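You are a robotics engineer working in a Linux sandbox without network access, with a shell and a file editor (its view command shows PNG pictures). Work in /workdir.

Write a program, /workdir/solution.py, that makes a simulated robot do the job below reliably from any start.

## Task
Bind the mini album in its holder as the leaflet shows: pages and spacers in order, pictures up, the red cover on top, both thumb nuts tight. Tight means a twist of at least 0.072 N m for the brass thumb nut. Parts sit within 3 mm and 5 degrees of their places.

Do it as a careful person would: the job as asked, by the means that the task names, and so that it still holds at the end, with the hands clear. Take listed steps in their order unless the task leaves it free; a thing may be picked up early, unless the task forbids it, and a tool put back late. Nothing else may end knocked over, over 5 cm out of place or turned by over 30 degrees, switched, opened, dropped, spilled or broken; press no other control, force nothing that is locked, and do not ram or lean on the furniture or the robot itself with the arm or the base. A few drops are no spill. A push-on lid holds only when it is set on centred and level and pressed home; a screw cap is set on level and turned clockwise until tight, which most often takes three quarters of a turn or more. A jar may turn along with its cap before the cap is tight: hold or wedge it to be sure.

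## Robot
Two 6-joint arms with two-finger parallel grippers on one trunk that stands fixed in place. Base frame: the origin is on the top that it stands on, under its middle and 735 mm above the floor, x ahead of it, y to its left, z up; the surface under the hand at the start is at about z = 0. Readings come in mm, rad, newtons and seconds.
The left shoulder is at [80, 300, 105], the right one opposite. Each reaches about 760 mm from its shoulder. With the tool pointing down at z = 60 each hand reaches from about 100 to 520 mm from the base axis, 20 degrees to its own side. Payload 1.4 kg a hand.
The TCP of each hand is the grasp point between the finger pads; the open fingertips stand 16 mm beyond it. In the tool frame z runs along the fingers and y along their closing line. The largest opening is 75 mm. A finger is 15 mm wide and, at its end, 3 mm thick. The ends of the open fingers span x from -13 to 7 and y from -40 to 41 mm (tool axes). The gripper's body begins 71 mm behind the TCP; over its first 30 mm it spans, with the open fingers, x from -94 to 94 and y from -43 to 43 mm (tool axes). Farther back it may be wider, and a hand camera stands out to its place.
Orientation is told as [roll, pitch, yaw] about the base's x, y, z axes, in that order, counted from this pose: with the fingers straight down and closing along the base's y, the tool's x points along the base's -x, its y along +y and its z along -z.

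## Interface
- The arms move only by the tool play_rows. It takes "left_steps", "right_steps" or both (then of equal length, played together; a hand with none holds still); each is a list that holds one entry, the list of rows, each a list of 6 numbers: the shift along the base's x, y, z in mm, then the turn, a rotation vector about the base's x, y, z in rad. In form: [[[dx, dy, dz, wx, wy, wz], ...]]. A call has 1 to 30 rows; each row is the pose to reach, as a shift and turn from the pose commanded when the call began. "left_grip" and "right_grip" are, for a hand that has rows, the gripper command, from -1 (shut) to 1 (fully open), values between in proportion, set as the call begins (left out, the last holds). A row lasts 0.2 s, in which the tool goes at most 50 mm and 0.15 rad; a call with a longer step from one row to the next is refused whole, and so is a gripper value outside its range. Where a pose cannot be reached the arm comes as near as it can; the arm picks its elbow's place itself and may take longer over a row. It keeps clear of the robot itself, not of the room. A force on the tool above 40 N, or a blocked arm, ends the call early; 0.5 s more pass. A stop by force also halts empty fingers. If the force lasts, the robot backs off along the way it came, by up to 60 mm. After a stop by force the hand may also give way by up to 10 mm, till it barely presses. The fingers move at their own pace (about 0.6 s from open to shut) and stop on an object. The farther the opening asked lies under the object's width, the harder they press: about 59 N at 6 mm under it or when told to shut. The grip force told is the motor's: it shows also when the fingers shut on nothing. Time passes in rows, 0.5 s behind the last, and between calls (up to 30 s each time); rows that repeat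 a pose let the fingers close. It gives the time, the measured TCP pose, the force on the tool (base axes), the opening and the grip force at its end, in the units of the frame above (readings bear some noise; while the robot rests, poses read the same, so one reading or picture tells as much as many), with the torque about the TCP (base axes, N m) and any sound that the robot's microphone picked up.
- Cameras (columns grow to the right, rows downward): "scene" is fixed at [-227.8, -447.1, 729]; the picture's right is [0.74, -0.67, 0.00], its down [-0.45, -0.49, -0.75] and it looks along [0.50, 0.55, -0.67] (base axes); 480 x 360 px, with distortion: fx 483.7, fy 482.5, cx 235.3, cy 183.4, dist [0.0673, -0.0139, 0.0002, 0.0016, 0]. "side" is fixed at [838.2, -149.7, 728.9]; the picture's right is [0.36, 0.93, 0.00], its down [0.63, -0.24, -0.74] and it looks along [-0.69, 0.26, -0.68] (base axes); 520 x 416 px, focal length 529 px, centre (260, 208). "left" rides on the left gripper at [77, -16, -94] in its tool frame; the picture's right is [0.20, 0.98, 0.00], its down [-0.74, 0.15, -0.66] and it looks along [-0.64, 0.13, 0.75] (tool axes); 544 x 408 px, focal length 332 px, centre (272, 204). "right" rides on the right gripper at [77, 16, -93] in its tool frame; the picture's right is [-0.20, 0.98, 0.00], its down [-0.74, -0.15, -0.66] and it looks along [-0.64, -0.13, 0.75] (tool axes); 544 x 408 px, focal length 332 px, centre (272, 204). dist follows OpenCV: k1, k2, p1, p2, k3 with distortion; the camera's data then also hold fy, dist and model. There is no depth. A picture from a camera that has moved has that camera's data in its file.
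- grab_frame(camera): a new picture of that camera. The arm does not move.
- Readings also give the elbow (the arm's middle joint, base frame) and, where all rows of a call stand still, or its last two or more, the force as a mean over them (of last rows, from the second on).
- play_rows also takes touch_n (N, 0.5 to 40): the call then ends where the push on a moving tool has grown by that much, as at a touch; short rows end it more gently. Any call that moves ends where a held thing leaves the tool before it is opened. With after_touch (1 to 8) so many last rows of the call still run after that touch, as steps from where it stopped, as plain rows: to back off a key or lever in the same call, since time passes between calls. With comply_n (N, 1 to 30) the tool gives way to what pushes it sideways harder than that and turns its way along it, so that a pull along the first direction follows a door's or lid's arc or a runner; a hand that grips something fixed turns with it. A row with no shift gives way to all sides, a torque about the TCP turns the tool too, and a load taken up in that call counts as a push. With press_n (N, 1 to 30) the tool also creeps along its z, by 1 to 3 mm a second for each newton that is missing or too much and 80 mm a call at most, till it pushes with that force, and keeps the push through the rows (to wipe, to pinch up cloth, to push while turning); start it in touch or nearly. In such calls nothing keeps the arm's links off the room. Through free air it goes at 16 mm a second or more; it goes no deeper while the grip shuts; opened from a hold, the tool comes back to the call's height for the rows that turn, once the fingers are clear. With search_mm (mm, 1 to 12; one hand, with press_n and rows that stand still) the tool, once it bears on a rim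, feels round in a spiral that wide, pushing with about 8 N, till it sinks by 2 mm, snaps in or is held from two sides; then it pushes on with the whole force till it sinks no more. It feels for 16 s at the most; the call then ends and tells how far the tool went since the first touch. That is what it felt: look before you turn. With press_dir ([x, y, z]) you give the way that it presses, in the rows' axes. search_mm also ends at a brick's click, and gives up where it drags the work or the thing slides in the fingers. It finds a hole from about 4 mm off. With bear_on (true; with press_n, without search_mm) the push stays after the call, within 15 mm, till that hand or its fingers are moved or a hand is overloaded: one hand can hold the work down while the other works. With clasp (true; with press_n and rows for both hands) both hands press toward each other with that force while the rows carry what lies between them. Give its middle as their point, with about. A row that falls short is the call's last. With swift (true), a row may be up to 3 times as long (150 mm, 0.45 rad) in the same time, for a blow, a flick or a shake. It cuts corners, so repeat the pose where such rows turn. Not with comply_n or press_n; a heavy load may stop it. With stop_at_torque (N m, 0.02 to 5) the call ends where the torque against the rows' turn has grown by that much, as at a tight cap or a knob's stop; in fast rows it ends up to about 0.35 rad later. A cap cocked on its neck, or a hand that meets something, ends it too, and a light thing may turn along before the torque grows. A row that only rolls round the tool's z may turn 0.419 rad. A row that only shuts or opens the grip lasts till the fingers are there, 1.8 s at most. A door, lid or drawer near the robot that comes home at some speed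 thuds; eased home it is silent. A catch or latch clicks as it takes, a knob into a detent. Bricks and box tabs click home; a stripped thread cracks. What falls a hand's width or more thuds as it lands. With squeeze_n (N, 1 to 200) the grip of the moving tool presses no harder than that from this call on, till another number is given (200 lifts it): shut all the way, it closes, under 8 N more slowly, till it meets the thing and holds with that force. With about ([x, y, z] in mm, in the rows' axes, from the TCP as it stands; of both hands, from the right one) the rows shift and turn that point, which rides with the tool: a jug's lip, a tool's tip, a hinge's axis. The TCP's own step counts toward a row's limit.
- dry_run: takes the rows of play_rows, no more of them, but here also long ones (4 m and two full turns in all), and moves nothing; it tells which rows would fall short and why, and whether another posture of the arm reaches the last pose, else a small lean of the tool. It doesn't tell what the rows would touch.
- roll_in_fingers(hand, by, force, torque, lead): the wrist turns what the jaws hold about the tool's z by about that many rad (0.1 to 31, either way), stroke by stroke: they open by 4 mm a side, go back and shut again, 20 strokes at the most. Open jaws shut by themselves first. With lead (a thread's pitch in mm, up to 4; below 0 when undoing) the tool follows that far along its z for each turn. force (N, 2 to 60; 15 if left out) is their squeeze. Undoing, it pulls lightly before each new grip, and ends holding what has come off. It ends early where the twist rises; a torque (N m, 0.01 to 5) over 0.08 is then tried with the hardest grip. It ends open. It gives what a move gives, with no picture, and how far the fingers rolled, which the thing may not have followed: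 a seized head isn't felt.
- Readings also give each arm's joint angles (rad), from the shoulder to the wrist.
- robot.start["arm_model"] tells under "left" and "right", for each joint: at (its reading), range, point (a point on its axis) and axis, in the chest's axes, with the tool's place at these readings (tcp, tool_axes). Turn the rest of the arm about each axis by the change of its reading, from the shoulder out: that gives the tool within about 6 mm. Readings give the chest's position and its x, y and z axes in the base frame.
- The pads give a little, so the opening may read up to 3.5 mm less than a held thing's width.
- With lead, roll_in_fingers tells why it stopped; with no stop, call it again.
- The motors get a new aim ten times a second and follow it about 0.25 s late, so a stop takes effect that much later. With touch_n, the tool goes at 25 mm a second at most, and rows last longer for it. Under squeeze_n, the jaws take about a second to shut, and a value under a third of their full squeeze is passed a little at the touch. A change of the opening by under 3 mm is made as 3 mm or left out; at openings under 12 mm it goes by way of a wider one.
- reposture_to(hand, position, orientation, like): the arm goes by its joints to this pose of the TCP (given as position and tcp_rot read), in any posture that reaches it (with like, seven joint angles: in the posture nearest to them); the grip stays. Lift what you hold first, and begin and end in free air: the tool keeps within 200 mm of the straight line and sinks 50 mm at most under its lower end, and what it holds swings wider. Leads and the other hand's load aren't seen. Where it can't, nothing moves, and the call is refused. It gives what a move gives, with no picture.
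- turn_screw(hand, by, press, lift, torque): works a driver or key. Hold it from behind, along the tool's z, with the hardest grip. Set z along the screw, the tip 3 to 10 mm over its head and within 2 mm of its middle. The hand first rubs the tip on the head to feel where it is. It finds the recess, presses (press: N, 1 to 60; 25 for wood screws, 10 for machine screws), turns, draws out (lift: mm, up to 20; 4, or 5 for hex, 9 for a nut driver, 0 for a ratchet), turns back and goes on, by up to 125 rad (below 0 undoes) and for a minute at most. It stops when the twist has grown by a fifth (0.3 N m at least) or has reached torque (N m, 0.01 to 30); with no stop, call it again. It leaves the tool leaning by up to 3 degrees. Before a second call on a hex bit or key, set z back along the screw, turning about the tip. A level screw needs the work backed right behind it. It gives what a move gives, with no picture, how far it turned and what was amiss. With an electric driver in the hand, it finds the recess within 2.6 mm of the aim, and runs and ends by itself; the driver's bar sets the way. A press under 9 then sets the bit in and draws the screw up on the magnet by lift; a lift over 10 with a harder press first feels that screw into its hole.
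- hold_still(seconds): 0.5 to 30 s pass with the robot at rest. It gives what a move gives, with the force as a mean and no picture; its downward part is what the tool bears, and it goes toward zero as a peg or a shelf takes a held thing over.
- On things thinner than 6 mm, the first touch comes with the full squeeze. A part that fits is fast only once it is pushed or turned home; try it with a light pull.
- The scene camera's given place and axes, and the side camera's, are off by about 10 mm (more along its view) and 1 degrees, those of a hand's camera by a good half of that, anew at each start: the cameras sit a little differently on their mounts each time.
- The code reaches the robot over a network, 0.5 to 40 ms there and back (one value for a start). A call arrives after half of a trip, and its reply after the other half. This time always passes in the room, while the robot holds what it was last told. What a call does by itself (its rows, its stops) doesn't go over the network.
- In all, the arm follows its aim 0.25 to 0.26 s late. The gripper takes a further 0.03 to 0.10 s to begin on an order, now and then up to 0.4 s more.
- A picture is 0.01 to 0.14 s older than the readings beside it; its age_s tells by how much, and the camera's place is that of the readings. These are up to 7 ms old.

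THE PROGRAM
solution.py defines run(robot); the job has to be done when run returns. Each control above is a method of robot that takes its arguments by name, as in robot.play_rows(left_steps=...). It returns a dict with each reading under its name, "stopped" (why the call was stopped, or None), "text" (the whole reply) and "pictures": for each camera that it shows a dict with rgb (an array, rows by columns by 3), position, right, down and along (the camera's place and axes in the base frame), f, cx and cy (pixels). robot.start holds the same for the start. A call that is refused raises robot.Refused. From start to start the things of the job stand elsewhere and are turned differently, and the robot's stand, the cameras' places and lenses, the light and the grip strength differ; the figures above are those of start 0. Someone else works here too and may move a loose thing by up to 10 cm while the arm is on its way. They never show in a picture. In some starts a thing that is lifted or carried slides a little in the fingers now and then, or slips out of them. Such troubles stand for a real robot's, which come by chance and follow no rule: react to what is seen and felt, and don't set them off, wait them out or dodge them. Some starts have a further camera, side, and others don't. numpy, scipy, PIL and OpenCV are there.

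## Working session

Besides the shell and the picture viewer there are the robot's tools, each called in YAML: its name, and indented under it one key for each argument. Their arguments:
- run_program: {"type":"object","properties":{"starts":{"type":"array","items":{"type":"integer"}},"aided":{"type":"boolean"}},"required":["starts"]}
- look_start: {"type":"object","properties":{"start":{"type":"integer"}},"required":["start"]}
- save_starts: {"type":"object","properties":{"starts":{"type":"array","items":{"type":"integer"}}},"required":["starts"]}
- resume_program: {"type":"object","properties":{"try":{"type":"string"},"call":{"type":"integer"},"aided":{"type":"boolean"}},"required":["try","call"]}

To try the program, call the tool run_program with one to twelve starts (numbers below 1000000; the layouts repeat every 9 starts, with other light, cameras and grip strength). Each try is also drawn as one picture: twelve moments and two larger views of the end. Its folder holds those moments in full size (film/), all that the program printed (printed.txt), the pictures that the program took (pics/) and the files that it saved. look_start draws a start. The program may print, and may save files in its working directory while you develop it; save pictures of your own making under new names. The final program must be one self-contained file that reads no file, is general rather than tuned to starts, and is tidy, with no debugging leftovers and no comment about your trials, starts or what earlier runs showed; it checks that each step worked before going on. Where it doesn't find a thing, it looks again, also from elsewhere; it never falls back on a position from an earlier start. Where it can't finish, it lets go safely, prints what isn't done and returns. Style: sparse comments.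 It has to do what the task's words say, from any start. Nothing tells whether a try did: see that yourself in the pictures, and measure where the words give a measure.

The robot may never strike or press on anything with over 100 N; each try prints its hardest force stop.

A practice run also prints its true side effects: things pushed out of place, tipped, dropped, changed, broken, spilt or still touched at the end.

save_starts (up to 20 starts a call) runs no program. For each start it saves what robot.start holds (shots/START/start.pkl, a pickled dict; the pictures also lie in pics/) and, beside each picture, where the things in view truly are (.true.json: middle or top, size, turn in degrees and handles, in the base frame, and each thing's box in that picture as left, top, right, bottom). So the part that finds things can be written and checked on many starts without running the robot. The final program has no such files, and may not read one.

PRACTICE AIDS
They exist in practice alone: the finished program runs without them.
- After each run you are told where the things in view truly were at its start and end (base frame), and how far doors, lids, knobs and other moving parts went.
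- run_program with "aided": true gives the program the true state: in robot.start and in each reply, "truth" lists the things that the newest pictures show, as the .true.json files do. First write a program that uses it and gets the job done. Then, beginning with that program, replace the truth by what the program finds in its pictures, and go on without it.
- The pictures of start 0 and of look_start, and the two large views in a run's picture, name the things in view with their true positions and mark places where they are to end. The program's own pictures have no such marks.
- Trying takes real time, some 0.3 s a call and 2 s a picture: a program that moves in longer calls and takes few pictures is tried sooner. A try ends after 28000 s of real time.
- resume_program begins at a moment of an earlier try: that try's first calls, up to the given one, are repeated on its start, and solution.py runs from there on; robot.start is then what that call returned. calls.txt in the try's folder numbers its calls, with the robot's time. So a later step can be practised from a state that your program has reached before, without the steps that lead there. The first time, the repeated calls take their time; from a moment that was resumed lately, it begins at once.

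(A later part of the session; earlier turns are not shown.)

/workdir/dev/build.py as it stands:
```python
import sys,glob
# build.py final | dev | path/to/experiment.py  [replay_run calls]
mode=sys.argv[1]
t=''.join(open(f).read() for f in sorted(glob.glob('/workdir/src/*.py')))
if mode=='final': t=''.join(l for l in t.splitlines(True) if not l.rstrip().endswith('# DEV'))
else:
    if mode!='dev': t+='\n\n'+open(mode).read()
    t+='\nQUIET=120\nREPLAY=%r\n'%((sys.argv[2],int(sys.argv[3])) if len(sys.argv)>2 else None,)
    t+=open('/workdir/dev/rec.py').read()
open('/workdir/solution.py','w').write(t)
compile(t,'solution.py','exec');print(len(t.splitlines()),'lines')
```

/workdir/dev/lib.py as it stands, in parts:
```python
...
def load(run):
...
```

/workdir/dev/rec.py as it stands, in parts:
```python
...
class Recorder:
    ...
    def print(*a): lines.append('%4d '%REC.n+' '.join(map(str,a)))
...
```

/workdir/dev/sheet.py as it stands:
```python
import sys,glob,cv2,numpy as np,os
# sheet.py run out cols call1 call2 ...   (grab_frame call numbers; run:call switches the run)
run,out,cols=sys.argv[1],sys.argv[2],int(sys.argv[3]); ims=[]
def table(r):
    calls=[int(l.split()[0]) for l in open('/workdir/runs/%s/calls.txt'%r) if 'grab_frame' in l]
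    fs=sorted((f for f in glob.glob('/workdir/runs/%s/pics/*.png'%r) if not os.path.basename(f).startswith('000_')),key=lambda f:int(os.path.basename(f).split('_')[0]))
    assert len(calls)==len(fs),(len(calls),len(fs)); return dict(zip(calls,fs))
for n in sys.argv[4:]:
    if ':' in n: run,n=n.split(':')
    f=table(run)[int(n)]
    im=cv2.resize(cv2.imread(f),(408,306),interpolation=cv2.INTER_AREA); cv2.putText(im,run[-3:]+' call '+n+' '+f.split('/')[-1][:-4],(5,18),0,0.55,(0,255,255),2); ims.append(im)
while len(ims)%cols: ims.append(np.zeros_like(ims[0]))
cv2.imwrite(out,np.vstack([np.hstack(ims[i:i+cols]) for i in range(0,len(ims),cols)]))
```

View /workdir/tmp/s202b.png

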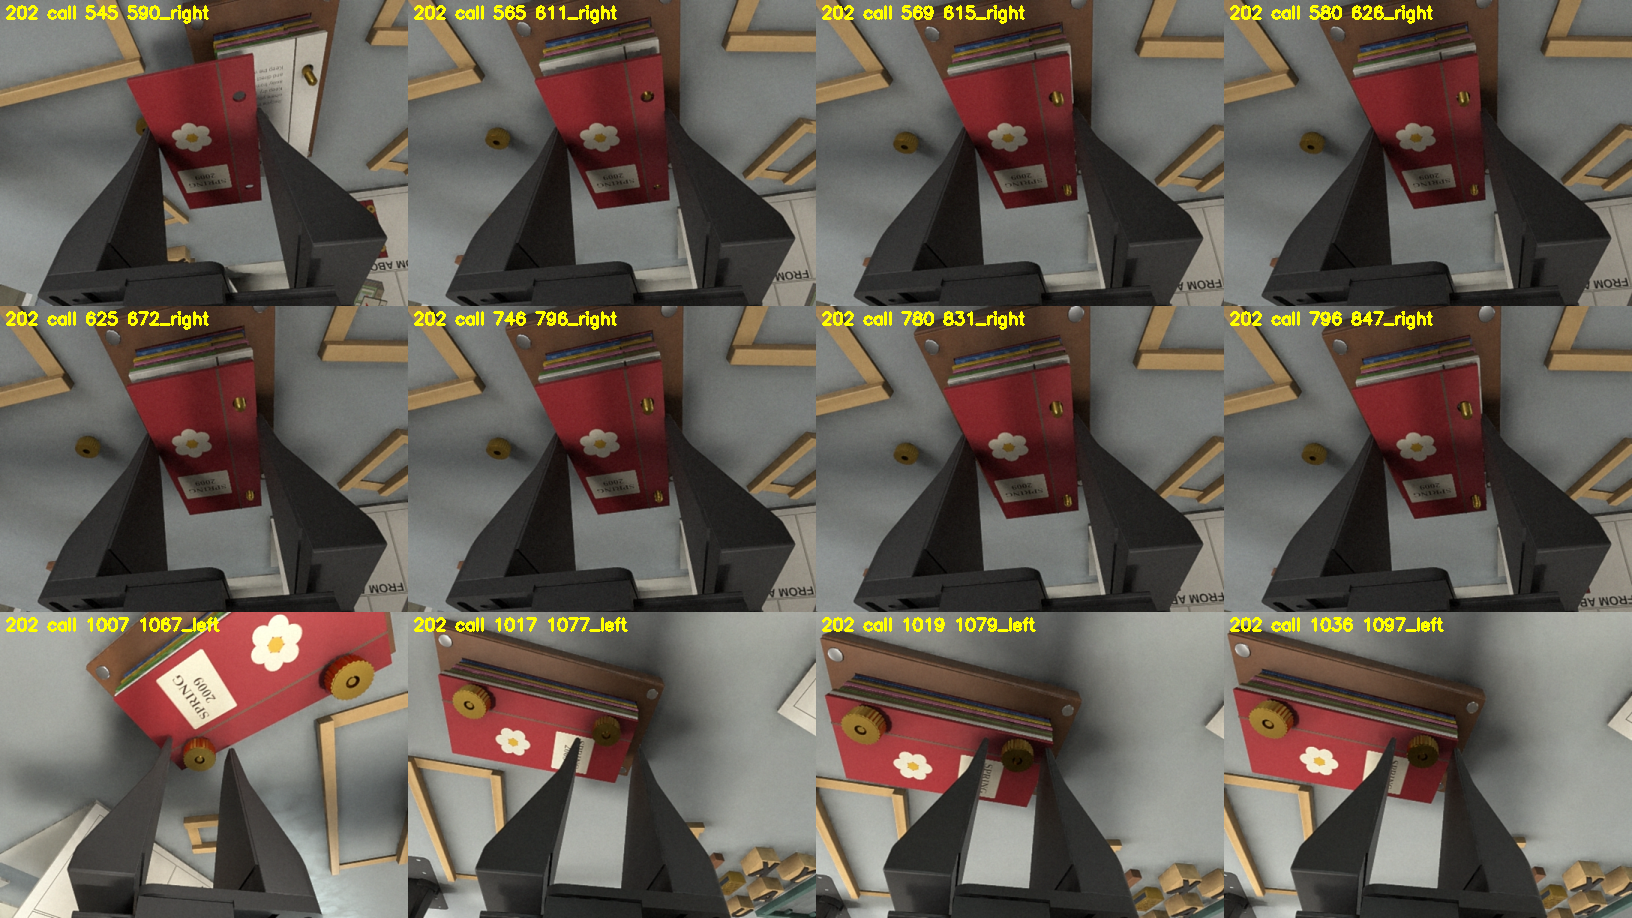

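run_program:
  starts: [206,207,208,209]

```text
start 206: the program ran to its end; ended at 2351 s after 2257 calls; force stops 0; side effects: none; picture: runs/034_start206/film.png
truly, at the start (base frame, mm): blue album page middle [199.0, -140.0, 12.0], turned -76.0 degrees; chipboard spacer middle [316.0, 282.0, 11.0], turned 4.0 degrees; yellow album page middle [211.0, 415.0, 12.0], turned -93.0 degrees; chipboard spacer middle [339.0, -63.0, 11.0], turned -27.0 degrees; pink album page middle [177.0, -55.0, 12.0], turned -76.0 degrees; chipboard spacer middle [362.0, 285.0, 11.0], turned 4.0 degrees; green album page middle [200.0, 239.0, 12.0], turned -93.0 degrees; chipboard spacer middle [380.0, -84.0, 11.0], turned -27.0 degrees; white title page middle [205.0, 327.0, 11.0], turned -93.0 degrees; album front cover middle [221.0, -225.0, 11.0], turned -76.0 degrees; brass thumb nut middle [261.0, 156.0, 6.0], turned -90.0 degrees; brass thumb nut middle [386.0, 52.0, 6.0], turned -125.0 degrees; spacer rest middle [339.0, 284.0, 5.0], turned 4.0 degrees; album leaflet middle [526.0, 264.0, 133.0], turned -88.0 degrees; wood furniture strip middle [492.0, -155.0, 6.0], turned 90.0 degrees; page rest middle [205.0, 327.0, 5.0], turned -93.0 degrees
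truly, at the end (base frame, mm): blue album page middle [242.0, 84.0, 20.0], turned -90.0 degrees; chipboard spacer middle [241.0, 105.0, 21.0], turned 90.0 degrees; yellow album page middle [241.0, 84.0, 26.0], turned -90.0 degrees; chipboard spacer middle [242.0, 105.0, 33.0], turned -90.0 degrees; pink album page middle [241.0, 84.0, 32.0], turned -90.0 degrees; chipboard spacer middle [241.0, 105.0, 27.0], turned 90.0 degrees; green album page middle [241.0, 84.0, 38.0], turned -90.0 degrees; chipboard spacer middle [241.0, 105.0, 39.0], turned -90.0 degrees; white title page middle [242.0, 85.0, 42.0], turned -90.0 degrees; album front cover middle [242.0, 85.0, 45.0], turned -90.0 degrees; brass thumb nut middle [261.0, 156.0, 6.0], turned -90.0 degrees; brass thumb nut middle [202.0, 106.0, 52.0], turned 69.0 degrees; spacer rest middle [339.0, 284.0, 5.0], turned 4.0 degrees; page rest middle [205.0, 327.0, 5.0], turned -93.0 degrees; album leaflet middle [526.0, 264.0, 133.0], turned -88.0 degrees; page rest middle [199.0, -140.0, 5.0], turned -76.0 degrees
Setback: the right arm stopped short.
The spacer has shifted in the fingers.
The spacer has shifted in the fingers.
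The title page has shifted in the fingers.
Setback: the right arm stopped short.
Setback: the fingers do not get round the thumb nut.
Setback: the fingers do not get round the thumb nut.
Setback: the fingers do not get round the thumb nut.
Setback: the fingers do not get round the thumb nut.
A thumb nut is down and was twisted with about 0.17 N m.
Setback: the fingers do not get round the thumb nut.
Setback: the fingers do not get round the thumb nut.
Setback: the fingers do not get round the thumb nut.
Setback: the fingers do not get round the thumb nut.
Setback: the fingers do not get round the thumb nut.
Setback: the fingers do not get round the thumb nut.
Stopped because the fingers do not get round the thumb nut. Not done: thumb nut

start 207: the program ran to its end; ended at 1146 s after 781 calls; force stops 0; side effects: none; picture: runs/034_start207/film.png
truly, at the start (base frame, mm): blue album page middle [227.0, -127.0, 12.0], turned -79.0 degrees; chipboard spacer middle [344.0, 234.0, 11.0], turned -1.0 degrees; yellow album page middle [203.0, 377.0, 12.0], turned -85.0 degrees; chipboard spacer middle [346.0, -73.0, 11.0], turned 4.0 degrees; pink album page middle [210.0, -41.0, 12.0], turned -79.0 degrees; chipboard spacer middle [390.0, 233.0, 11.0], turned -1.0 degrees; green album page middle [218.0, 202.0, 12.0], turned -85.0 degrees; chipboard spacer middle [392.0, -70.0, 11.0], turned 4.0 degrees; white title page middle [210.0, 289.0, 11.0], turned -85.0 degrees; album front cover middle [244.0, -214.0, 11.0], turned -79.0 degrees; brass thumb nut middle [369.0, 99.0, 6.0], turned -97.0 degrees; brass thumb nut middle [396.0, 29.0, 6.0], turned -103.0 degrees; spacer rest middle [367.0, 233.0, 5.0], turned -1.0 degrees; album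 leaflet middle [538.0, 226.0, 133.0], turned -92.0 degrees; letter t type block middle [549.0, -223.0, 12.0], turned 3.0 degrees; wood furniture strip middle [492.0, -155.0, 6.0], turned 90.0 degrees
truly, at the end (base frame, mm): blue album page middle [242.0, 85.0, 20.0], turned -91.0 degrees; chipboard spacer middle [242.0, 105.0, 33.0], turned 89.0 degrees; yellow album page middle [242.0, 85.0, 26.0], turned -91.0 degrees; chipboard spacer middle [242.0, 106.0, 27.0], turned -91.0 degrees; pink album page middle [242.0, 85.0, 32.0], turned -91.0 degrees; chipboard spacer middle [242.0, 106.0, 21.0], turned 89.0 degrees; green album page middle [241.0, 85.0, 38.0], turned -91.0 degrees; chipboard spacer middle [241.0, 106.0, 39.0], turned -91.0 degrees; white title page middle [241.0, 85.0, 42.0], turned -91.0 degrees; album front cover middle [241.0, 85.0, 45.0], turned -90.0 degrees; brass thumb nut middle [202.0, 106.0, 52.0], turned -93.0 degrees; brass thumb nut middle [282.0, 106.0, 52.0], turned -130.0 degrees; page rest middle [210.0, 289.0, 5.0], turned -85.0 degrees; spacer rest middle [367.0, 234.0, 5.0], turned -1.0 degrees; page rest middle [227.0, -127.0, 5.0], turned -79.0 degrees; wood furniture strip middle [492.0, -155.0, 6.0], turned 90.0 degrees
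A thumb nut is down and was twisted with about 0.14 N m.
A thumb nut is down and was twisted with about 0.16 N m.
The album is bound and both thumb nuts are tight.

start 208: the program ran to its end; ended at 1239 s after 894 calls; force stops 0; side effects: none; picture: runs/034_start208/film.png
truly, at the start (base frame, mm): blue album page middle [219.0, -160.0, 12.0], turned -85.0 degrees; chipboard spacer middle [322.0, 212.0, 11.0], turned 0.0 degrees; yellow album page middle [236.0, 379.0, 12.0], turned -107.0 degrees; chipboard spacer middle [344.0, -111.0, 11.0], turned 23.0 degrees; pink album page middle [211.0, -73.0, 12.0], turned -85.0 degrees; chipboard spacer middle [368.0, 212.0, 11.0], turned 0.0 degrees; green album page middle [186.0, 210.0, 12.0], turned -107.0 degrees; chipboard spacer middle [386.0, -93.0, 11.0], turned 23.0 degrees; white title page middle [211.0, 294.0, 11.0], turned -107.0 degrees; album front cover middle [227.0, -248.0, 11.0], turned -85.0 degrees; brass thumb nut middle [357.0, 114.0, 6.0], turned -93.0 degrees; brass thumb nut middle [361.0, 21.0, 6.0], turned -88.0 degrees; album leaflet middle [521.0, 230.0, 133.0], turned -86.0 degrees; spacer rest middle [345.0, 212.0, 5.0], turned 0.0 degrees; letter t type block middle [549.0, -223.0, 12.0], turned 3.0 degrees; wood furniture strip middle [492.0, -155.0, 6.0], turned 90.0 degrees
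truly, at the end (base frame, mm): blue album page middle [242.0, 85.0, 20.0], turned -90.0 degrees; chipboard spacer middle [242.0, 106.0, 27.0], turned 90.0 degrees; yellow album page middle [241.0, 85.0, 26.0], turned -91.0 degrees; chipboard spacer middle [242.0, 106.0, 33.0], turned -91.0 degrees; pink album page middle [241.0, 85.0, 32.0], turned -91.0 degrees; chipboard spacer middle [242.0, 106.0, 39.0], turned 89.0 degrees; green album page middle [242.0, 85.0, 38.0], turned -91.0 degrees; chipboard spacer middle [242.0, 106.0, 21.0], turned 90.0 degrees; white title page middle [241.0, 85.0, 42.0], turned -90.0 degrees; album front cover middle [242.0, 85.0, 45.0], turned -90.0 degrees; brass thumb nut middle [202.0, 106.0, 52.0], turned -81.0 degrees; brass thumb nut middle [282.0, 106.0, 52.0], turned 70.0 degrees; page rest middle [211.0, 294.0, 5.0], turned -107.0 degrees; spacer rest middle [346.0, 212.0, 5.0], turned 0.0 degrees; page rest middle [219.0, -160.0, 5.0], turned -85.0 degrees; album leaflet middle [521.0, 230.0, 133.0], turned -86.0 degrees
The yellow page has shifted in the fingers.
Setback: the left arm stopped short.
A thumb nut is down and was twisted with about 0.19 N m.
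A thumb nut is down and was twisted with about 0.17 N m.
The album is bound and both thumb nuts are tight.

start 209: the program ran to its end; ended at 2254 s after 1953 calls; force stops 0; side effects: none; picture: runs/034_start209/film.png
truly, at the start (base frame, mm): blue album page middle [164.0, -120.0, 12.0], turned -92.0 degrees; chipboard spacer middle [328.0, 215.0, 11.0], turned 11.0 degrees; yellow album page middle [218.0, 376.0, 12.0], turned -95.0 degrees; chipboard spacer middle [297.0, -86.0, 11.0], turned -25.0 degrees; pink album page middle [167.0, -32.0, 12.0], turned -92.0 degrees; chipboard spacer middle [373.0, 224.0, 11.0], turned 11.0 degrees; green album page middle [203.0, 201.0, 12.0], turned -95.0 degrees; chipboard spacer middle [339.0, -105.0, 11.0], turned -25.0 degrees; white title page middle [210.0, 288.0, 11.0], turned -95.0 degrees; album front cover middle [161.0, -208.0, 11.0], turned -92.0 degrees; brass thumb nut middle [352.0, 104.0, 6.0], turned -81.0 degrees; brass thumb nut middle [300.0, 14.0, 6.0], turned -84.0 degrees; spacer rest middle [350.0, 219.0, 5.0], turned 11.0 degrees; album leaflet middle [520.0, 190.0, 133.0], turned -93.0 degrees; letter t type block middle [549.0, -223.0, 12.0], turned 3.0 degrees; wood furniture strip middle [492.0, -155.0, 6.0], turned 90.0 degrees
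truly, at the end (base frame, mm): blue album page middle [242.0, 85.0, 20.0], turned -90.0 degrees; chipboard spacer middle [335.0, 216.0, 17.0], turned -85.0 degrees; yellow album page middle [241.0, 85.0, 26.0], turned -91.0 degrees; chipboard spacer middle [242.0, 105.0, 21.0], turned -90.0 degrees; pink album page middle [241.0, 84.0, 32.0], turned -90.0 degrees; chipboard spacer middle [241.0, 105.0, 33.0], turned 90.0 degrees; green album page middle [241.0, 84.0, 38.0], turned -90.0 degrees; chipboard spacer middle [241.0, 105.0, 27.0], turned -90.0 degrees; white title page middle [209.0, 287.0, 11.0], turned -95.0 degrees; album front cover middle [161.0, -208.0, 11.0], turned -91.0 degrees; brass thumb nut middle [352.0, 104.0, 6.0], turned -81.0 degrees; brass thumb nut middle [300.0, 14.0, 6.0], turned -84.0 degrees; page rest middle [209.0, 287.0, 5.0], turned -95.0 degrees; spacer rest middle [350.0, 219.0, 5.0], turned 11.0 degrees; spacer rest middle [318.0, -95.0, 5.0], turned -25.0 degrees; page rest middle [162.0, -120.0, 5.0], turned -91.0 degrees
Setback: the right arm stopped short.
Setback: the fingers do not get round the spacer.
Setback: the spacer is not where it was.
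Setback: the fingers do not get round the green page.
Setback: the spacer was not found.
Setback: the spacer was not found.
Setback: the spacer was not found.
Setback: the spacer was not found.
Setback: the spacer was not found.
Setback: the spacer was not found.
Stopped because the spacer was not found. Not done: spacer, title page, red cover, thumb nut, thumb nut
```

```bash
cd /workdir && cat > dev/cams.py <<'EOF'
import glob,json,os,sys,numpy as np
r,a,b=sys.argv[1],int(sys.argv[2]),int(sys.argv[3])
L=[l.split() for l in open('/workdir/runs/%s/calls.txt'%r)]
calls=[(int(l[0]),float(l[1])) for l in L if l[3]=='grab_frame']
fs=sorted((f for f in glob.glob('/workdir/runs/%s/pics/*.json'%r) if not os.path.basename(f).startswith('000_')),key=lambda f:int(os.path.basename(f).split('_')[0]))
print('reposture at',[l[0] for l in L if l[3]=='reposture_to'])
out=[]
for (c,t),f in zip(calls,fs):
    if a<=c<=b:
        j=json.load(open(f)); R=np.c_[j['right'],j['down'],j['along']]; left='left' in f
        s=1 if left else -1
        M=np.c_[[0.2*s,0.98,0],[-0.74,0.15*s,-0.66],[-0.64,0.13*s,0.75]]; H=R@M.T; p=np.array(j['position'])-H@np.array([77,-16*s,-94-16])
        out.append('%d%s(%.0f,%.0f,%.0f|%.1f)'%(c,'L' if left else 'R',*p,np.arctan2(-H[0,1],H[1,1])))
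print(' '.join(out))
EOF
python3 dev/cams.py 034_start209 150 620
```

```text
reposture at ['113']
153R(262,91,63|-3.1) 156R(262,90,53|-3.1) 161R(262,90,53|-3.1) 164R(261,90,47|-3.1) 168R(261,89,65|3.1) 174L(315,226,70|-1.4) 176L(318,236,20|-1.4) 188L(318,238,3|-1.4) 194L(318,238,4|-1.4) 200L(318,236,4|-1.4) 206L(281,251,97|-1.2) 210L(280,247,96|-0.3) 214L(318,226,70|-1.4) 216L(321,226,26|-1.4) 228L(330,227,13|-1.4) 234L(281,251,96|-1.2) 238L(313,149,95|-1.5) 242L(214,318,98|-0.9) 246L(280,246,95|-0.3) 250L(282,244,96|0.6) 254L(186,396,97|1.6) 259L(289,310,93|0.9) 263L(160,190,100|-0.9) 267L(187,217,96|1.2) 271L(208,262,95|0.6) 275L(316,140,95|0.3) 279L(279,382,94|1.2) 283L(252,181,98|-0.6) 287L(194,229,100|-1.5) 291L(278,384,94|-0.6) 295L(181,407,96|-1.2) 300L(316,139,91|1.2) 305R(301,-210,98|1.2) 309R(326,-97,99|1.5) 313R(253,-24,100|2.7) 318R(240,-287,100|1.8) 322R(161,-146,100|1.0) 326R(253,-25,102|0.1) 330R(163,24,103|-0.6) 334R(162,-144,105|-0.9) 338R(318,-289,98|-0.8) 342R(325,-96,100|-0.3) 346R(252,-26,99|1.8) 350R(292,-92,67|1.1) 352R(290,-89,26|1.1) 357R(291,-89,9|1.1) 360R(291,-89,10|1.1) 364R(290,-92,68|1.1) 366R(218,68,76|-0.0) 370R(228,110,66|-0.0) 376R(229,109,66|0.0) 382R(228,110,67|-0.0) 388R(228,110,67|-0.0) 391R(228,109,56|-0.0) 393R(228,110,57|-0.0) 399R(229,111,57|-0.0) 402R(228,110,50|-0.0) 406R(229,109,76|-0.0) 416L(189,373,78|-0.1) 418L(185,371,31|-0.1) 424L(194,373,17|-0.1) 428L(193,373,78|-0.1) 430L(213,65,74|-0.0) 435L(225,109,65|-0.0) 441L(223,107,67|-0.0) 447L(226,108,65|-0.0) 453L(224,107,66|-0.0) 459L(222,106,66|-0.0) 465L(222,107,66|-0.0) 471L(225,107,65|-0.0) 477L(226,108,65|-0.0) 480L(223,109,57|-0.0) 486L(224,107,57|-0.0) 492L(225,107,56|-0.0) 498L(225,107,57|-0.0) 500L(224,107,53|-0.0) 504L(220,108,76|-0.0) 508L(281,246,100|-0.3) 512L(281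,242,98|0.6) 516L(187,217,100|0.3) 520L(318,145,97|-1.5) 524L(297,310,95|0.9) 528L(282,378,94|1.3) 532L(189,395,97|1.5) 537L(158,187,104|-0.9) 541L(206,365,95|-1.5) 545L(292,318,90|-1.8) 549L(193,228,95|-2.4) 553L(161,192,97|-1.8) 557L(318,146,92|-2.4) 561L(207,132,99|-0.9) 565L(256,79,97|-1.8) 570L(315,139,92|1.2) 575L(276,385,97|-0.6) 580R(299,-210,95|0.3) 584R(159,-144,102|0.9) 588R(253,-25,100|0.9) 592R(252,-24,98|1.8) 596R(326,-97,96|1.5) 600R(252,-24,100|2.7) 604R(240,-287,100|1.8) 608R(318,-285,95|1.8) 612R(228,-230,99|2.1) 616R(253,-23,103|0.1) 620R(162,24,104|-0.6)
```

View /workdir/runs/034_start209/film.png

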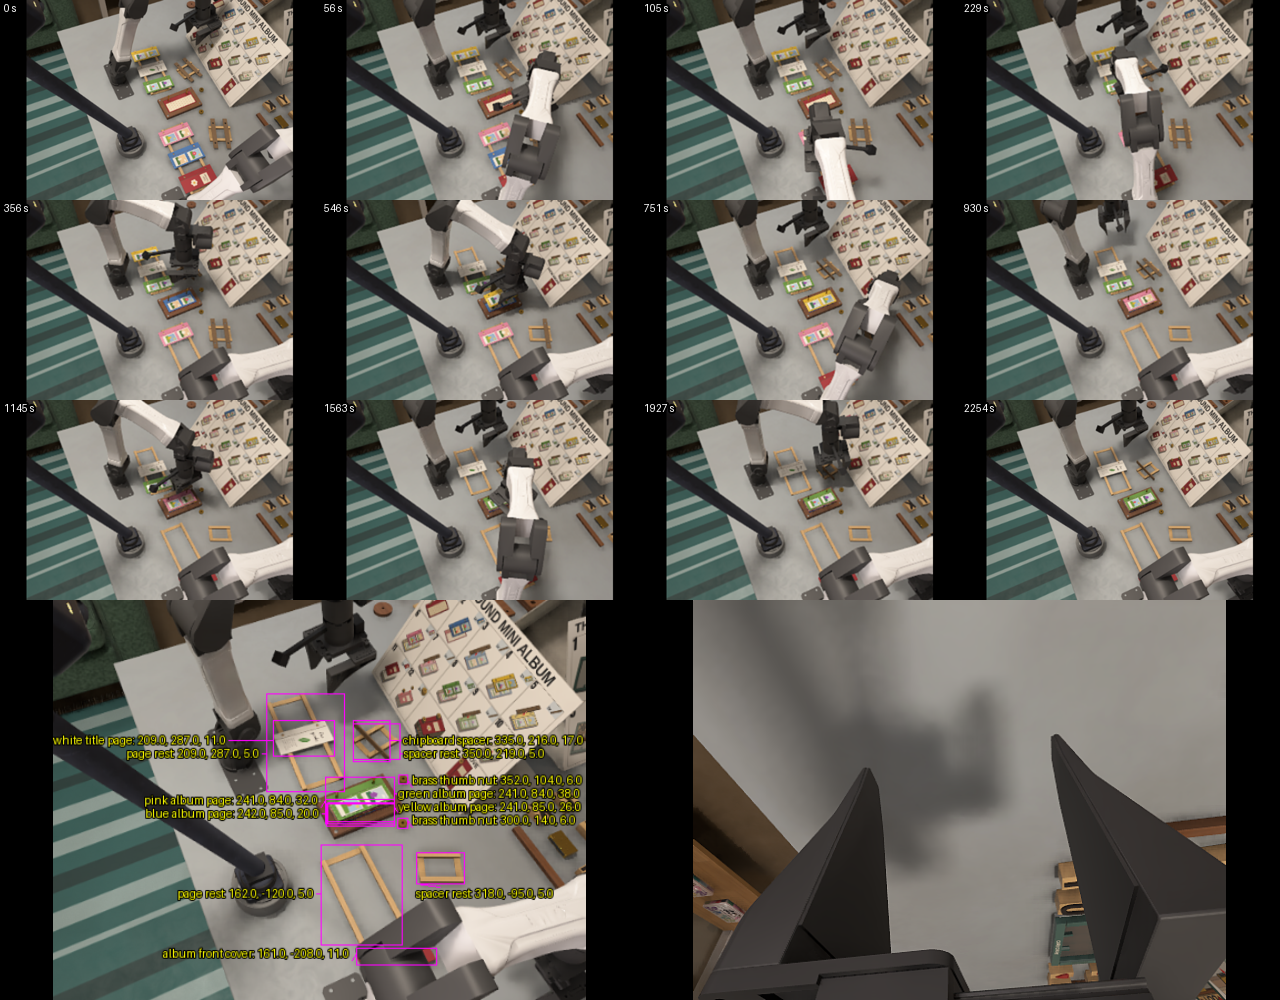

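```bash
cd /workdir && python3 dev/sheet.py 034_start209 tmp/s209a.png 4 174 176 188 200 206 214 216 228 234 238 246 508; python3 dev/cams.py 034_start209 60 150; awk '$1>=168 && $1<=236 {printf "%s:%s%s ", $1, $2, ($4=="grab_frame"?"G":($4=="dry_run"?"d":""))} END{print ""}' runs/034_start209/calls.txt
```

```text
reposture at ['113']
61R(326,-100,100|0.7) 65R(314,-292,99|1.8) 69R(164,19,100|2.2) 73R(161,-148,101|2.7) 79L(298,315,97|0.0) 83L(216,262,98|0.6) 87L(209,364,98|-0.5) 91L(199,231,99|-1.5) 95L(217,274,96|-2.0) 99L(199,233,95|-2.4) 104R(134,-109,72|-0.0) 106R(133,-114,23|-0.0) 108R(133,-114,8|-0.0) 117R(161,-144,102|1.0) 121R(163,-145,103|0.1) 126R(180,-120,67|3.1) 128R(180,-115,24|3.1) 133R(180,-115,8|3.1) 137R(181,-118,69|3.1) 139R(250,43,71|-3.1) 144R(265,88,64|-3.1) 149R(263,90,63|-3.1)
168:228.9G 169:235.8 170:237.3 171:237.4d 172:237.4d 173:241.0 174:241.0G 175:242.9 176:242.9G 177:244.1 178:245.1 179:246.0 180:247.0 181:247.9 182:249.5 183:250.6 184:251.6 185:252.5 186:253.4 187:254.4 188:254.4G 189:255.4 190:256.4 191:257.3 192:258.5 193:259.4 194:259.4G 195:260.5 196:261.4 197:262.4 198:263.3 199:264.2 200:264.3G 201:265.5 202:268.2 203:268.3d 204:268.3d 205:270.5 206:270.5G 207:271.5d 208:271.6d 209:274.7 210:274.8G 211:276.0d 212:276.0d 213:279.6 214:279.6G 215:281.4 216:281.4G 217:282.7 218:283.7 219:284.6 220:285.6 221:286.5 222:288.1 223:289.2 224:290.1 225:291.1 226:292.6 227:293.6 228:293.6G 229:294.9 230:297.4 231:297.5d 232:297.5d 233:299.7 234:299.7G 235:300.8d 236:300.8d 
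```

View /workdir/tmp/s209a.png

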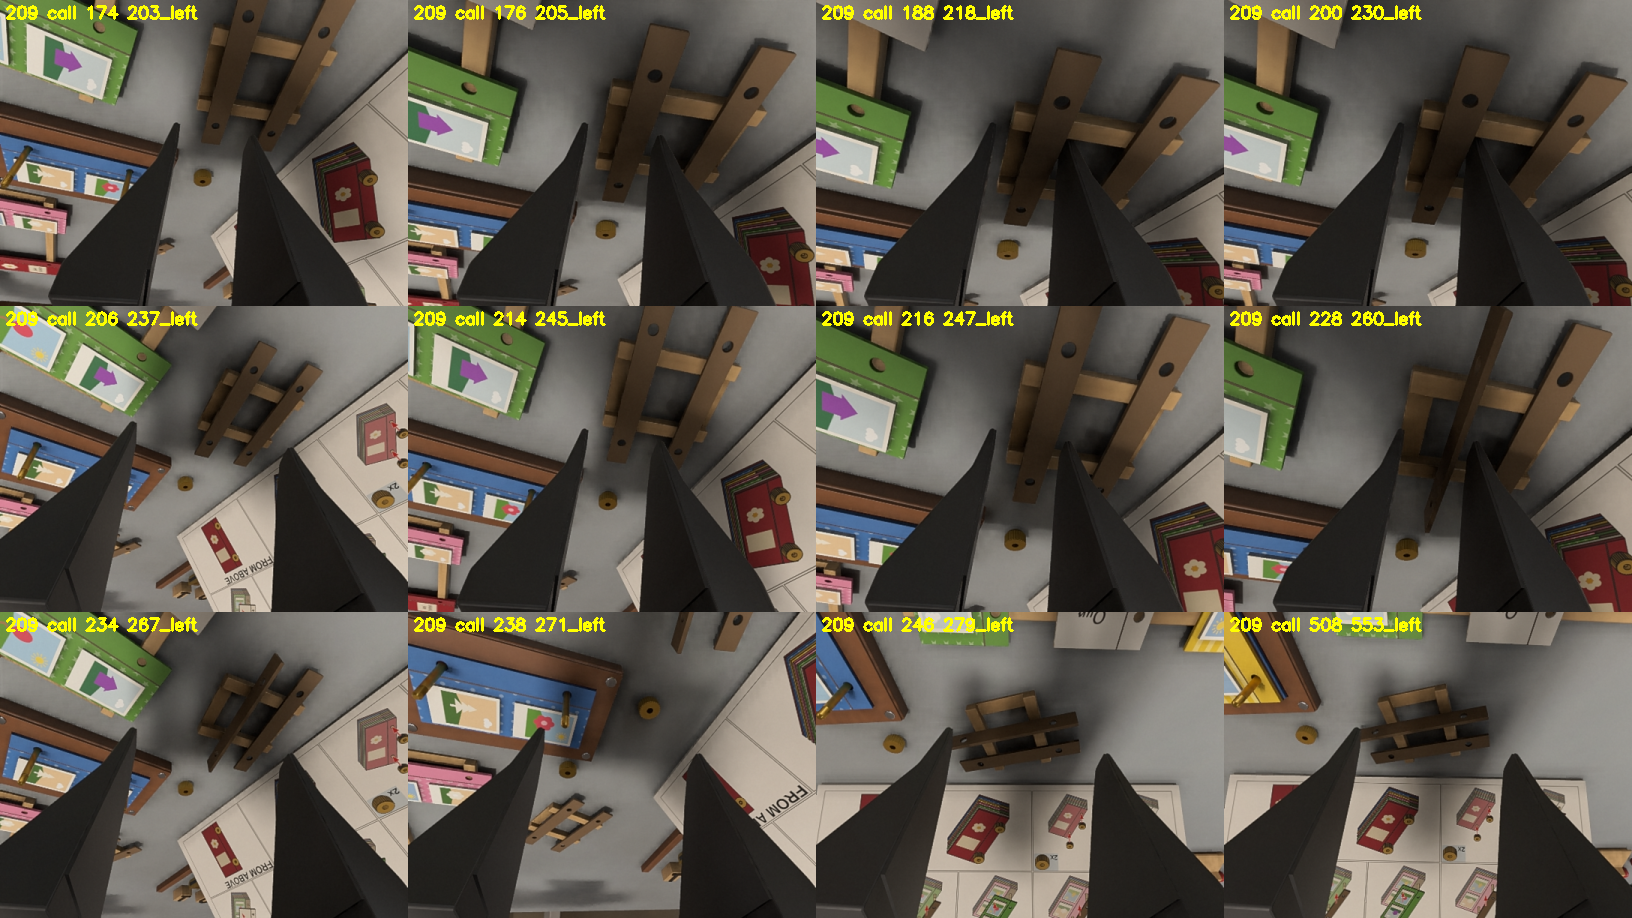

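```bash
cd /workdir && python3 dev/cams.py 034_start206 1000 2257 | cut -c1-6000
```

```text
reposture at ['123', '1332']
1004L(216,86,58|-0.0) 1010L(217,86,58|0.0) 1016L(217,86,58|-0.0) 1019L(214,88,47|-0.0) 1021L(216,86,47|-0.0) 1027L(216,86,47|-0.0) 1029L(214,87,40|-0.0) 1033L(212,86,71|-0.0) 1038R(338,-63,72|1.1) 1040R(335,-66,24|1.1) 1043R(335,-65,7|1.1) 1047R(335,-67,68|1.1) 1049R(220,68,72|0.0) 1052R(231,110,66|0.0) 1055R(230,111,66|0.0) 1058R(230,110,55|0.0) 1064R(230,112,55|0.0) 1067R(230,111,48|0.0) 1071R(232,110,75|0.0) 1077L(170,236,71|-0.1) 1079L(169,238,21|-0.1) 1091L(171,237,7|-0.1) 1097L(172,237,6|-0.1) 1103L(173,237,8|-0.1) 1107L(172,237,70|-0.1) 1109L(203,41,68|-0.0) 1114L(216,86,59|-0.0) 1120L(216,86,59|-0.0) 1126L(216,86,59|-0.0) 1132L(216,86,59|-0.0) 1138L(216,86,59|-0.0) 1144L(216,86,59|-0.0) 1150L(216,86,59|-0.0) 1156L(216,86,59|-0.0) 1162L(216,86,59|-0.0) 1168L(216,86,59|-0.0) 1174L(217,87,59|-0.0) 1177L(214,88,49|-0.0) 1183L(215,86,49|-0.0) 1189L(215,86,50|-0.0) 1195L(216,86,49|-0.0) 1198L(214,87,42|-0.0) 1202L(214,84,70|-0.0) 1207R(378,-85,70|1.1) 1209R(376,-86,24|1.1) 1211R(377,-86,8|1.1) 1215R(378,-89,67|1.1) 1217R(219,67,71|0.0) 1222R(230,111,62|0.0) 1224R(230,111,62|0.0) 1228R(230,110,54|0.0) 1232R(230,111,53|0.0) 1236R(230,111,49|0.0) 1239R(231,109,76|0.0) 1266L(180,321,73|-0.0) 1268L(174,321,30|-0.0) 1277L(179,324,11|-0.0) 1279L(180,324,13|-0.0) 1283L(178,323,73|-0.0) 1285L(203,41,75|-0.0) 1290L(216,84,66|0.0) 1296L(217,85,64|0.0) 1299L(216,85,65|-0.0) 1302L(215,86,57|0.0) 1308L(216,85,56|0.0) 1310L(215,86,51|0.0) 1313L(216,85,72|0.0) 1319R(201,-229,69|0.3) 1321R(195,-230,23|0.3) 1324R(197,-229,9|0.3) 1328R(198,-229,70|0.3) 1336R(218,-93,101|0.1) 1340R(171,-152,100|0.9) 1344R(217,-160,69|0.2) 1346R(216,-158,24|0.2) 1349R(216,-158,9|0.2) 1353R(217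,-160,70|0.2) 1355R(200,47,73|0.0) 1360R(214,88,64|0.0) 1364R(214,90,65|0.0) 1368R(214,90,57|0.0) 1374R(214,90,56|0.0) 1380R(214,90,56|0.0) 1383R(214,89,50|0.0) 1386R(214,87,72|0.0) 1391L(257,148,69|1.3) 1393L(257,149,18|1.3) 1405L(266,149,8|1.3) 1411L(257,150,2|1.3) 1417L(258,150,3|1.3) 1423L(269,151,101|1.2) 1427L(202,194,98|-0.6) 1431L(262,151,70|1.3) 1433L(257,152,16|1.3) 1445L(260,151,7|1.3) 1451L(260,150,7|1.3) 1457L(257,149,2|1.3) 1463L(267,154,99|1.2) 1467L(203,193,99|-0.6) 1471L(368,58,67|1.3) 1473L(382,50,18|1.3) 1485L(386,49,4|1.3) 1491L(385,49,5|1.3) 1497L(385,50,1|1.3) 1503L(329,111,97|0.3) 1507L(329,112,103|-1.5) 1512L(384,48,67|1.3) 1514L(382,51,14|1.3) 1526L(386,48,5|1.3) 1532L(383,50,1|1.3) 1538L(386,47,1|1.3) 1544L(330,113,96|0.3) 1548L(326,114,100|-1.5) 1553L(383,48,67|1.3) 1555L(383,50,16|1.3) 1567L(389,48,3|1.3) 1573L(387,49,4|1.3) 1579L(385,49,3|1.3) 1583L(386,45,68|1.3) 1585L(195,107,81|-0.8) 1590L(193,113,66|-0.8) 1596L(198,109,68|-0.8) 1602L(199,108,67|-0.8) 1608L(194,111,62|-0.8) 1614L(196,108,63|-0.8) 1620L(194,113,63|-0.8) 1626L(198,109,65|-0.8) 1632L(195,113,66|-0.8) 1638L(198,110,66|-0.8) 1644L(198,110,61|-0.8) 1650L(196,111,63|-0.8) 1656L(198,110,61|-0.8) 1662L(196,113,65|-0.8) 1668L(198,110,65|-0.8) 1674L(195,113,66|-0.8) 1680L(195,113,66|-0.8) 1686L(195,113,67|-0.8) 1692L(195,113,67|-0.8) 1698L(198,110,67|-0.8) 1704L(197,110,66|-0.8) 1710L(196,112,66|-0.8) 1716L(195,113,66|-0.8) 1722L(199,109,65|-0.8) 1728L(196,111,65|-0.8) 1734L(195,112,66|-0.8) 1740L(196,110,61|-0.8) 1746L(198,109,63|-0.8) 1752L(195,113,64|-0.8) 1758L(194,113,63|-0.8) 1764L(198,110,61|-0.8) 1768L(196,109,62|-0.8) 1775L(194,112,63|-0.8) 1781L(194,112,65|-0.8) 1787L(195,113,65|-0.8) 1793L(196,106,64|-0.8) 1799L(199,108,63|-0.8) 1805L(195,112,63|-0.8) 1811L(199,109,62|-0.8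) 1817L(195,112,63|-0.8) 1823L(196,107,65|-0.8) 1829L(196,111,61|-0.8) 1835L(195,113,63|-0.8) 1841L(195,113,64|-0.8) 1847L(199,108,64|-0.8) 1853L(195,112,63|-0.8) 1859L(195,112,61|-0.8) 1865L(196,109,62|-0.8) 1871L(199,108,64|-0.8) 1877L(195,112,63|-0.8) 1883L(199,108,63|-0.8) 1889L(199,107,62|-0.8) 1895L(196,113,63|-0.8) 1897L(196,113,56|-0.8) 1901L(195,106,55|0.6) 1910L(196,106,55|0.6) 1919L(196,106,54|0.6) 1928L(195,106,55|0.6) 1937L(195,106,53|0.6) 1946L(196,105,53|0.6) 1955L(197,105,52|0.6) 1964L(196,106,52|0.6) 1973L(197,106,53|0.6) 1982L(196,106,52|0.6) 1991L(196,105,51|0.6) 2000L(196,105,51|0.6) 2009L(195,104,50|0.6) 2023L(202,104,51|-0.8) 2028L(258,146,70|1.3) 2030L(256,151,14|1.3) 2042L(261,150,7|1.3) 2048L(257,149,1|1.3) 2054L(258,150,2|1.3) 2060L(270,145,104|1.2) 2064L(203,190,99|-0.6) 2068L(262,148,67|1.3) 2070L(255,150,14|1.3) 2082L(261,151,7|1.3) 2088L(257,150,1|1.3) 2094L(257,151,1|1.3) 2100L(270,145,104|1.2) 2104L(203,190,98|-0.6) 2108L(261,148,66|1.3) 2110L(254,153,13|1.3) 2122L(259,149,1|1.3) 2128L(259,150,1|1.3) 2134L(260,150,1|1.3) 2140L(268,147,102|1.2) 2144L(201,191,98|-0.6) 2148L(263,148,68|1.3) 2150L(255,152,14|1.3) 2162L(254,152,1|1.3) 2168L(264,149,4|1.3) 2174L(258,151,1|1.3) 2180L(268,146,101|1.2) 2184L(201,192,96|-0.6) 2188L(260,148,66|1.3) 2190L(255,151,13|1.3) 2202L(264,149,8|1.3) 2208L(263,149,8|1.3) 2214L(258,150,2|1.3) 2220L(269,146,103|1.2) 2224L(202,191,97|-0.6) 2228L(261,148,67|1.3) 2230L(255,151,13|1.3) 2242L(256,151,1|1.3) 2248L(260,152,5|1.3) 2254L(266,147,7|1.3)
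```

```bash
cd /workdir && sed -i "s/QUIET=120/QUIET=25/" dev/build.py && python3 dev/build.py dev && cat dev/s.py dev/calls.py | head -60
```

```text
1474 lines
from lib import *
# s.py run scale cols [x0,y0,x1,y1] n n n ...
L,N=load(sys.argv[1]);s=int(sys.argv[2]);a=sys.argv[4:];crop=None
if ',' in a[0]: crop=[int(v) for v in a.pop(0).split(',')]
mont(show(N,[int(v) for v in a],s,crop),'/workdir/tmp/a.png',int(sys.argv[3]),False)
from lib import *
# calls.py RUN a b [text]
L,N=load(sys.argv[1]);a,b=int(sys.argv[2]),int(sys.argv[3]);n=0
for e in L:
    if e[0]=='note':
        if e[1]=='resume': n=e[2]['n']
        continue
    if e[0]!='start': n+=1
    if a<=n<=b:
        r=e[2]
        if not isinstance(r,dict): print(n,e[0],r);continue
        if e[0]=='play_rows':
            s='left' if 'left_steps' in e[1] else 'right';rows=np.array(e[1][s+'_steps'][0])
            print(n,s[0],len(rows),np.round(rows[-1]*[1,1,1,1e3,1e3,1e3],1),'->',r[s+'_position'],r[s+'_ft_force'],r[s+'_finger_gap'],r[s+'_wrist_torque'][2],[q for q in r[s+'_joint angles'] if q],r['stopped'] or '')
        else: print(n,e[0],r['text'][:300].replace('\n',' | ') if e[0]!='grab_frame' else '')
        if len(sys.argv)>4: print(r['text'])
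```

run_program:
  starts: [206,209]
  aided: true

```text
start 206: the program ran to its end; ended at 1317 s after 940 calls; force stops 0; side effects: none; picture: runs/035_start206/film.png
truly, at the start (base frame, mm): blue album page middle [199.0, -140.0, 12.0], turned -76.0 degrees; chipboard spacer middle [316.0, 282.0, 11.0], turned 4.0 degrees; yellow album page middle [211.0, 415.0, 12.0], turned -93.0 degrees; chipboard spacer middle [339.0, -63.0, 11.0], turned -27.0 degrees; pink album page middle [177.0, -55.0, 12.0], turned -76.0 degrees; chipboard spacer middle [362.0, 285.0, 11.0], turned 4.0 degrees; green album page middle [200.0, 239.0, 12.0], turned -93.0 degrees; chipboard spacer middle [380.0, -84.0, 11.0], turned -27.0 degrees; white title page middle [205.0, 327.0, 11.0], turned -93.0 degrees; album front cover middle [221.0, -225.0, 11.0], turned -76.0 degrees; brass thumb nut middle [261.0, 156.0, 6.0], turned -90.0 degrees; brass thumb nut middle [386.0, 52.0, 6.0], turned -125.0 degrees; spacer rest middle [339.0, 284.0, 5.0], turned 4.0 degrees; album leaflet middle [526.0, 264.0, 133.0], turned -88.0 degrees; wood furniture strip middle [492.0, -155.0, 6.0], turned 90.0 degrees; page rest middle [205.0, 327.0, 5.0], turned -93.0 degrees
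truly, at the end (base frame, mm): blue album page middle [242.0, 85.0, 20.0], turned -91.0 degrees; chipboard spacer middle [242.0, 106.0, 27.0], turned 89.0 degrees; yellow album page middle [242.0, 85.0, 26.0], turned -91.0 degrees; chipboard spacer middle [242.0, 106.0, 33.0], turned -91.0 degrees; pink album page middle [242.0, 85.0, 32.0], turned -91.0 degrees; chipboard spacer middle [242.0, 105.0, 21.0], turned 89.0 degrees; green album page middle [242.0, 85.0, 38.0], turned -91.0 degrees; chipboard spacer middle [241.0, 106.0, 39.0], turned -91.0 degrees; white title page middle [241.0, 85.0, 42.0], turned -91.0 degrees; album front cover middle [242.0, 85.0, 45.0], turned -91.0 degrees; brass thumb nut middle [202.0, 106.0, 52.0], turned 112.0 degrees; brass thumb nut middle [282.0, 106.0, 52.0], turned 21.0 degrees; spacer rest middle [339.0, 284.0, 5.0], turned 4.0 degrees; page rest middle [205.0, 327.0, 5.0], turned -93.0 degrees; album leaflet middle [526.0, 264.0, 133.0], turned -88.0 degrees; page rest middle [199.0, -140.0, 5.0], turned -76.0 degrees
oth thumb nuts are tight. 
cpu 90

start 209: the program ran to its end; ended at 1347 s after 1090 calls; force stops 0; side effects: none; picture: runs/035_start209/film.png
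truly, at the start (base frame, mm): blue album page middle [164.0, -120.0, 12.0], turned -92.0 degrees; chipboard spacer middle [328.0, 215.0, 11.0], turned 11.0 degrees; yellow album page middle [218.0, 376.0, 12.0], turned -95.0 degrees; chipboard spacer middle [297.0, -86.0, 11.0], turned -25.0 degrees; pink album page middle [167.0, -32.0, 12.0], turned -92.0 degrees; chipboard spacer middle [373.0, 224.0, 11.0], turned 11.0 degrees; green album page middle [203.0, 201.0, 12.0], turned -95.0 degrees; chipboard spacer middle [339.0, -105.0, 11.0], turned -25.0 degrees; white title page middle [210.0, 288.0, 11.0], turned -95.0 degrees; album front cover middle [161.0, -208.0, 11.0], turned -92.0 degrees; brass thumb nut middle [352.0, 104.0, 6.0], turned -81.0 degrees; brass thumb nut middle [300.0, 14.0, 6.0], turned -84.0 degrees; spacer rest middle [350.0, 219.0, 5.0], turned 11.0 degrees; album leaflet middle [520.0, 190.0, 133.0], turned -93.0 degrees; letter t type block middle [549.0, -223.0, 12.0], turned 3.0 degrees; wood furniture strip middle [492.0, -155.0, 6.0], turned 90.0 degrees
truly, at the end (base frame, mm): blue album page middle [243.0, 84.0, 20.0], turned -90.0 degrees; chipboard spacer middle [243.0, 105.0, 27.0], turned 90.0 degrees; yellow album page middle [243.0, 84.0, 26.0], turned -90.0 degrees; chipboard spacer middle [243.0, 105.0, 39.0], turned -90.0 degrees; pink album page middle [242.0, 84.0, 32.0], turned -90.0 degrees; chipboard spacer middle [243.0, 105.0, 33.0], turned 90.0 degrees; green album page middle [243.0, 84.0, 38.0], turned -90.0 degrees; chipboard spacer middle [243.0, 105.0, 21.0], turned -90.0 degrees; white title page middle [216.0, 136.0, 19.0], turned -90.0 degrees; album front cover middle [161.0, -208.0, 11.0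], turned -92.0 degrees; brass thumb nut middle [352.0, 104.0, 6.0], turned -81.0 degrees; brass thumb nut middle [300.0, 14.0, 6.0], turned -84.0 degrees; page rest middle [210.0, 289.0, 5.0], turned -95.0 degrees; spacer rest middle [350.0, 219.0, 5.0], turned 11.0 degrees; spacer rest middle [318.0, -95.0, 5.0], turned -25.0 degrees; page rest middle [164.0, -120.0, 5.0], turned -92.0 degrees
ver, thumb nut, thumb nut 
cpu 297
```

```bash
cd /workdir && grep -v "^ *[0-9]*      *\(at\|excess\|posts\|view\|nut\|turned\|twist\|checkpoint\)" runs/035_start209/out.txt | grep -v "    at \|excess\|  posts \| view \|checkpoint" | cut -c1-170 | tail -60
```

```text
   8    mount left 0.93
  10    holder left 0.97 0.84 [247.1 118.6  17.2]
  25    mount right 0.95
  27    holder right 1.0 0.6 [235.1  92.2  20.8]
  87     thumb nut [309.9   2.5  10.8] 0 0.98 True
  87     thumb nut [365.4  88.9  10.8] 0 0.97 True
  87     blue page [ 174.  -127.6   12. ] -5 0.99 True
  87     spacer [302.5 -96.6  11.2] 63 0.92 True
  87     pink page [181.  -40.3  11.9] -4 0.98 True
  87     red cover [ 167.3 -210.5   12. ] -5 0.97 True
  87     spacer [ 356.5 -113.5   11.8] 62 0.98 True
  87     green page [214.8 189.9  12. ] -9 0.98 True
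  87     spacer [340.5 194.4  14.6] 99 0.98 True
  87     spacer [387.6 200.5  13.5] 99 0.97 True
  87     title page [227.1 274.1  12.1] -8 0.92 True
  87     yellow page [240.9 359.   12.1] -8 0.91 True
  90 blue page right [ 174.  -127.6   12. ] [-24.   0.  -6.] pitch -0.0 cost 2.98 crowding 0.0
  96    grasp error [-0.   0.3  0.5  9.2 -5.3 -3.2]
 142   through 0 0
 146    seated 0.89 0.86 [-0.  -0.3  0.2  1.  -6.5 -2.3]
 148 spacer right [ 356.5 -113.5   11.8] [-8.   0.  -5.4] pitch -0.1 cost 3.09 crowding 0.0
 167    grasp error [ 0.5 -0.2  1.  -1.7 -5.6 -3.4]
 188   through 0 0
 192    seated 0.84 0.91 [ 0.2 -0.7  0.4 -0.8  6.2 -1.7]
 200 yellow page left [240.9 359.   12.1] [-24.    0.   -5.1] pitch 0.15 cost 2.71 crowding 0.0
 207    grasp error [ 0.1  1.   0.6 -6.6 -2.9 -3.1]
 232   through 0 0
 236    seated 0.91 0.98 [ 0.8  0.3  0.6 -0.1  7.6  2.5]
 238 spacer left [340.5 194.4  14.6] [ 8.  -0.  -5.4] pitch 0.1 cost 2.1 crowding 0.0
 247    grasp error [-0.2 -0.4 -0.8  0.5  7.7 -2.4]
 267   through 0 0
 271    seated 0.84 0.98 [0.4 0.7 0.2 1.8 4.2 0.9]
 273 pink page left [181.  -40.3  11.9] [-24.    0.   -5.4] pitch -0.1 cost 2.14 crowding 0.0
 280    grasp error [ 0.7 -1.   0.3 -1.2  3.   0.7]
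 302   through 0 0
 306    seated 0.87 0.92 [ 0.   0.1  0.1  0.9  9.5 11.6]
 308 spacer left [387.6 200.5  13.5] [ 8.  -0.  -5.4] pitch 0.1 cost 2.11 crowding 0.0
 314    grasp error [-0.5  0.1  0.4 -0.4  3.2  0.1]
 333   through 0 0
 337    seated 0.8 0.99 [ 0.3 -0.4  0.3 -0.6  2.6 -1.7]
 339 green page left [214.8 189.9  12. ] [-24.    0.   -5.4] pitch -0.1 cost 2.03 crowding 0.0
 347    grasp error [-1.  -0.1  0.1  1.3  6.1 -5. ]
 376   through 0 0
 380    seated 0.9 0.92 [ 1.1  0.4  0.4  2.  16.3  2.6]
 383 spacer right [302.5 -96.6  11.2] [-8.   0.  -4.4] pitch -0.1 cost 3.08 crowding 0.0
 389    grasp error [-0.5 -0.   0.2  1.7 -2.5 -1.3]
 550   through 0 9
 553    seated 0.87 0.98 [ 0.6 -0.7  0.5 -0.9 11.2  1.4]
 578 title page left [227.1 274.1  12.1] [ 8.   0.  -4.1] pitch 0.15 cost 4.94 crowding 0.0
 585    grasp error [-0.4 -0.4  0.2 -4.2  3.4  0.8]
 597 title page left [217.6 189.7  11.9] [-24.    0.   -4.4] pitch -0.1 cost 2.04 crowding 0.0
 604    grasp error [-0.1  0.3  0.  -2.9  4.   0.3]
 609    short: left stopped in row 7 (left hand): the held thing left the tool; the commanded pose is now the measured one []
 609 Setback: the left arm stopped short.
 715 Setback: the title page was not found.
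 811 Setback: the title page was not found.
 895 Setback: the title page was not found.
 987 Setback: the title page was not found.
1087 Setback: the title page was not found.
1087 Stopped because the title page was not found. Not done: title page, red cover, thumb nut, thumb nut
```

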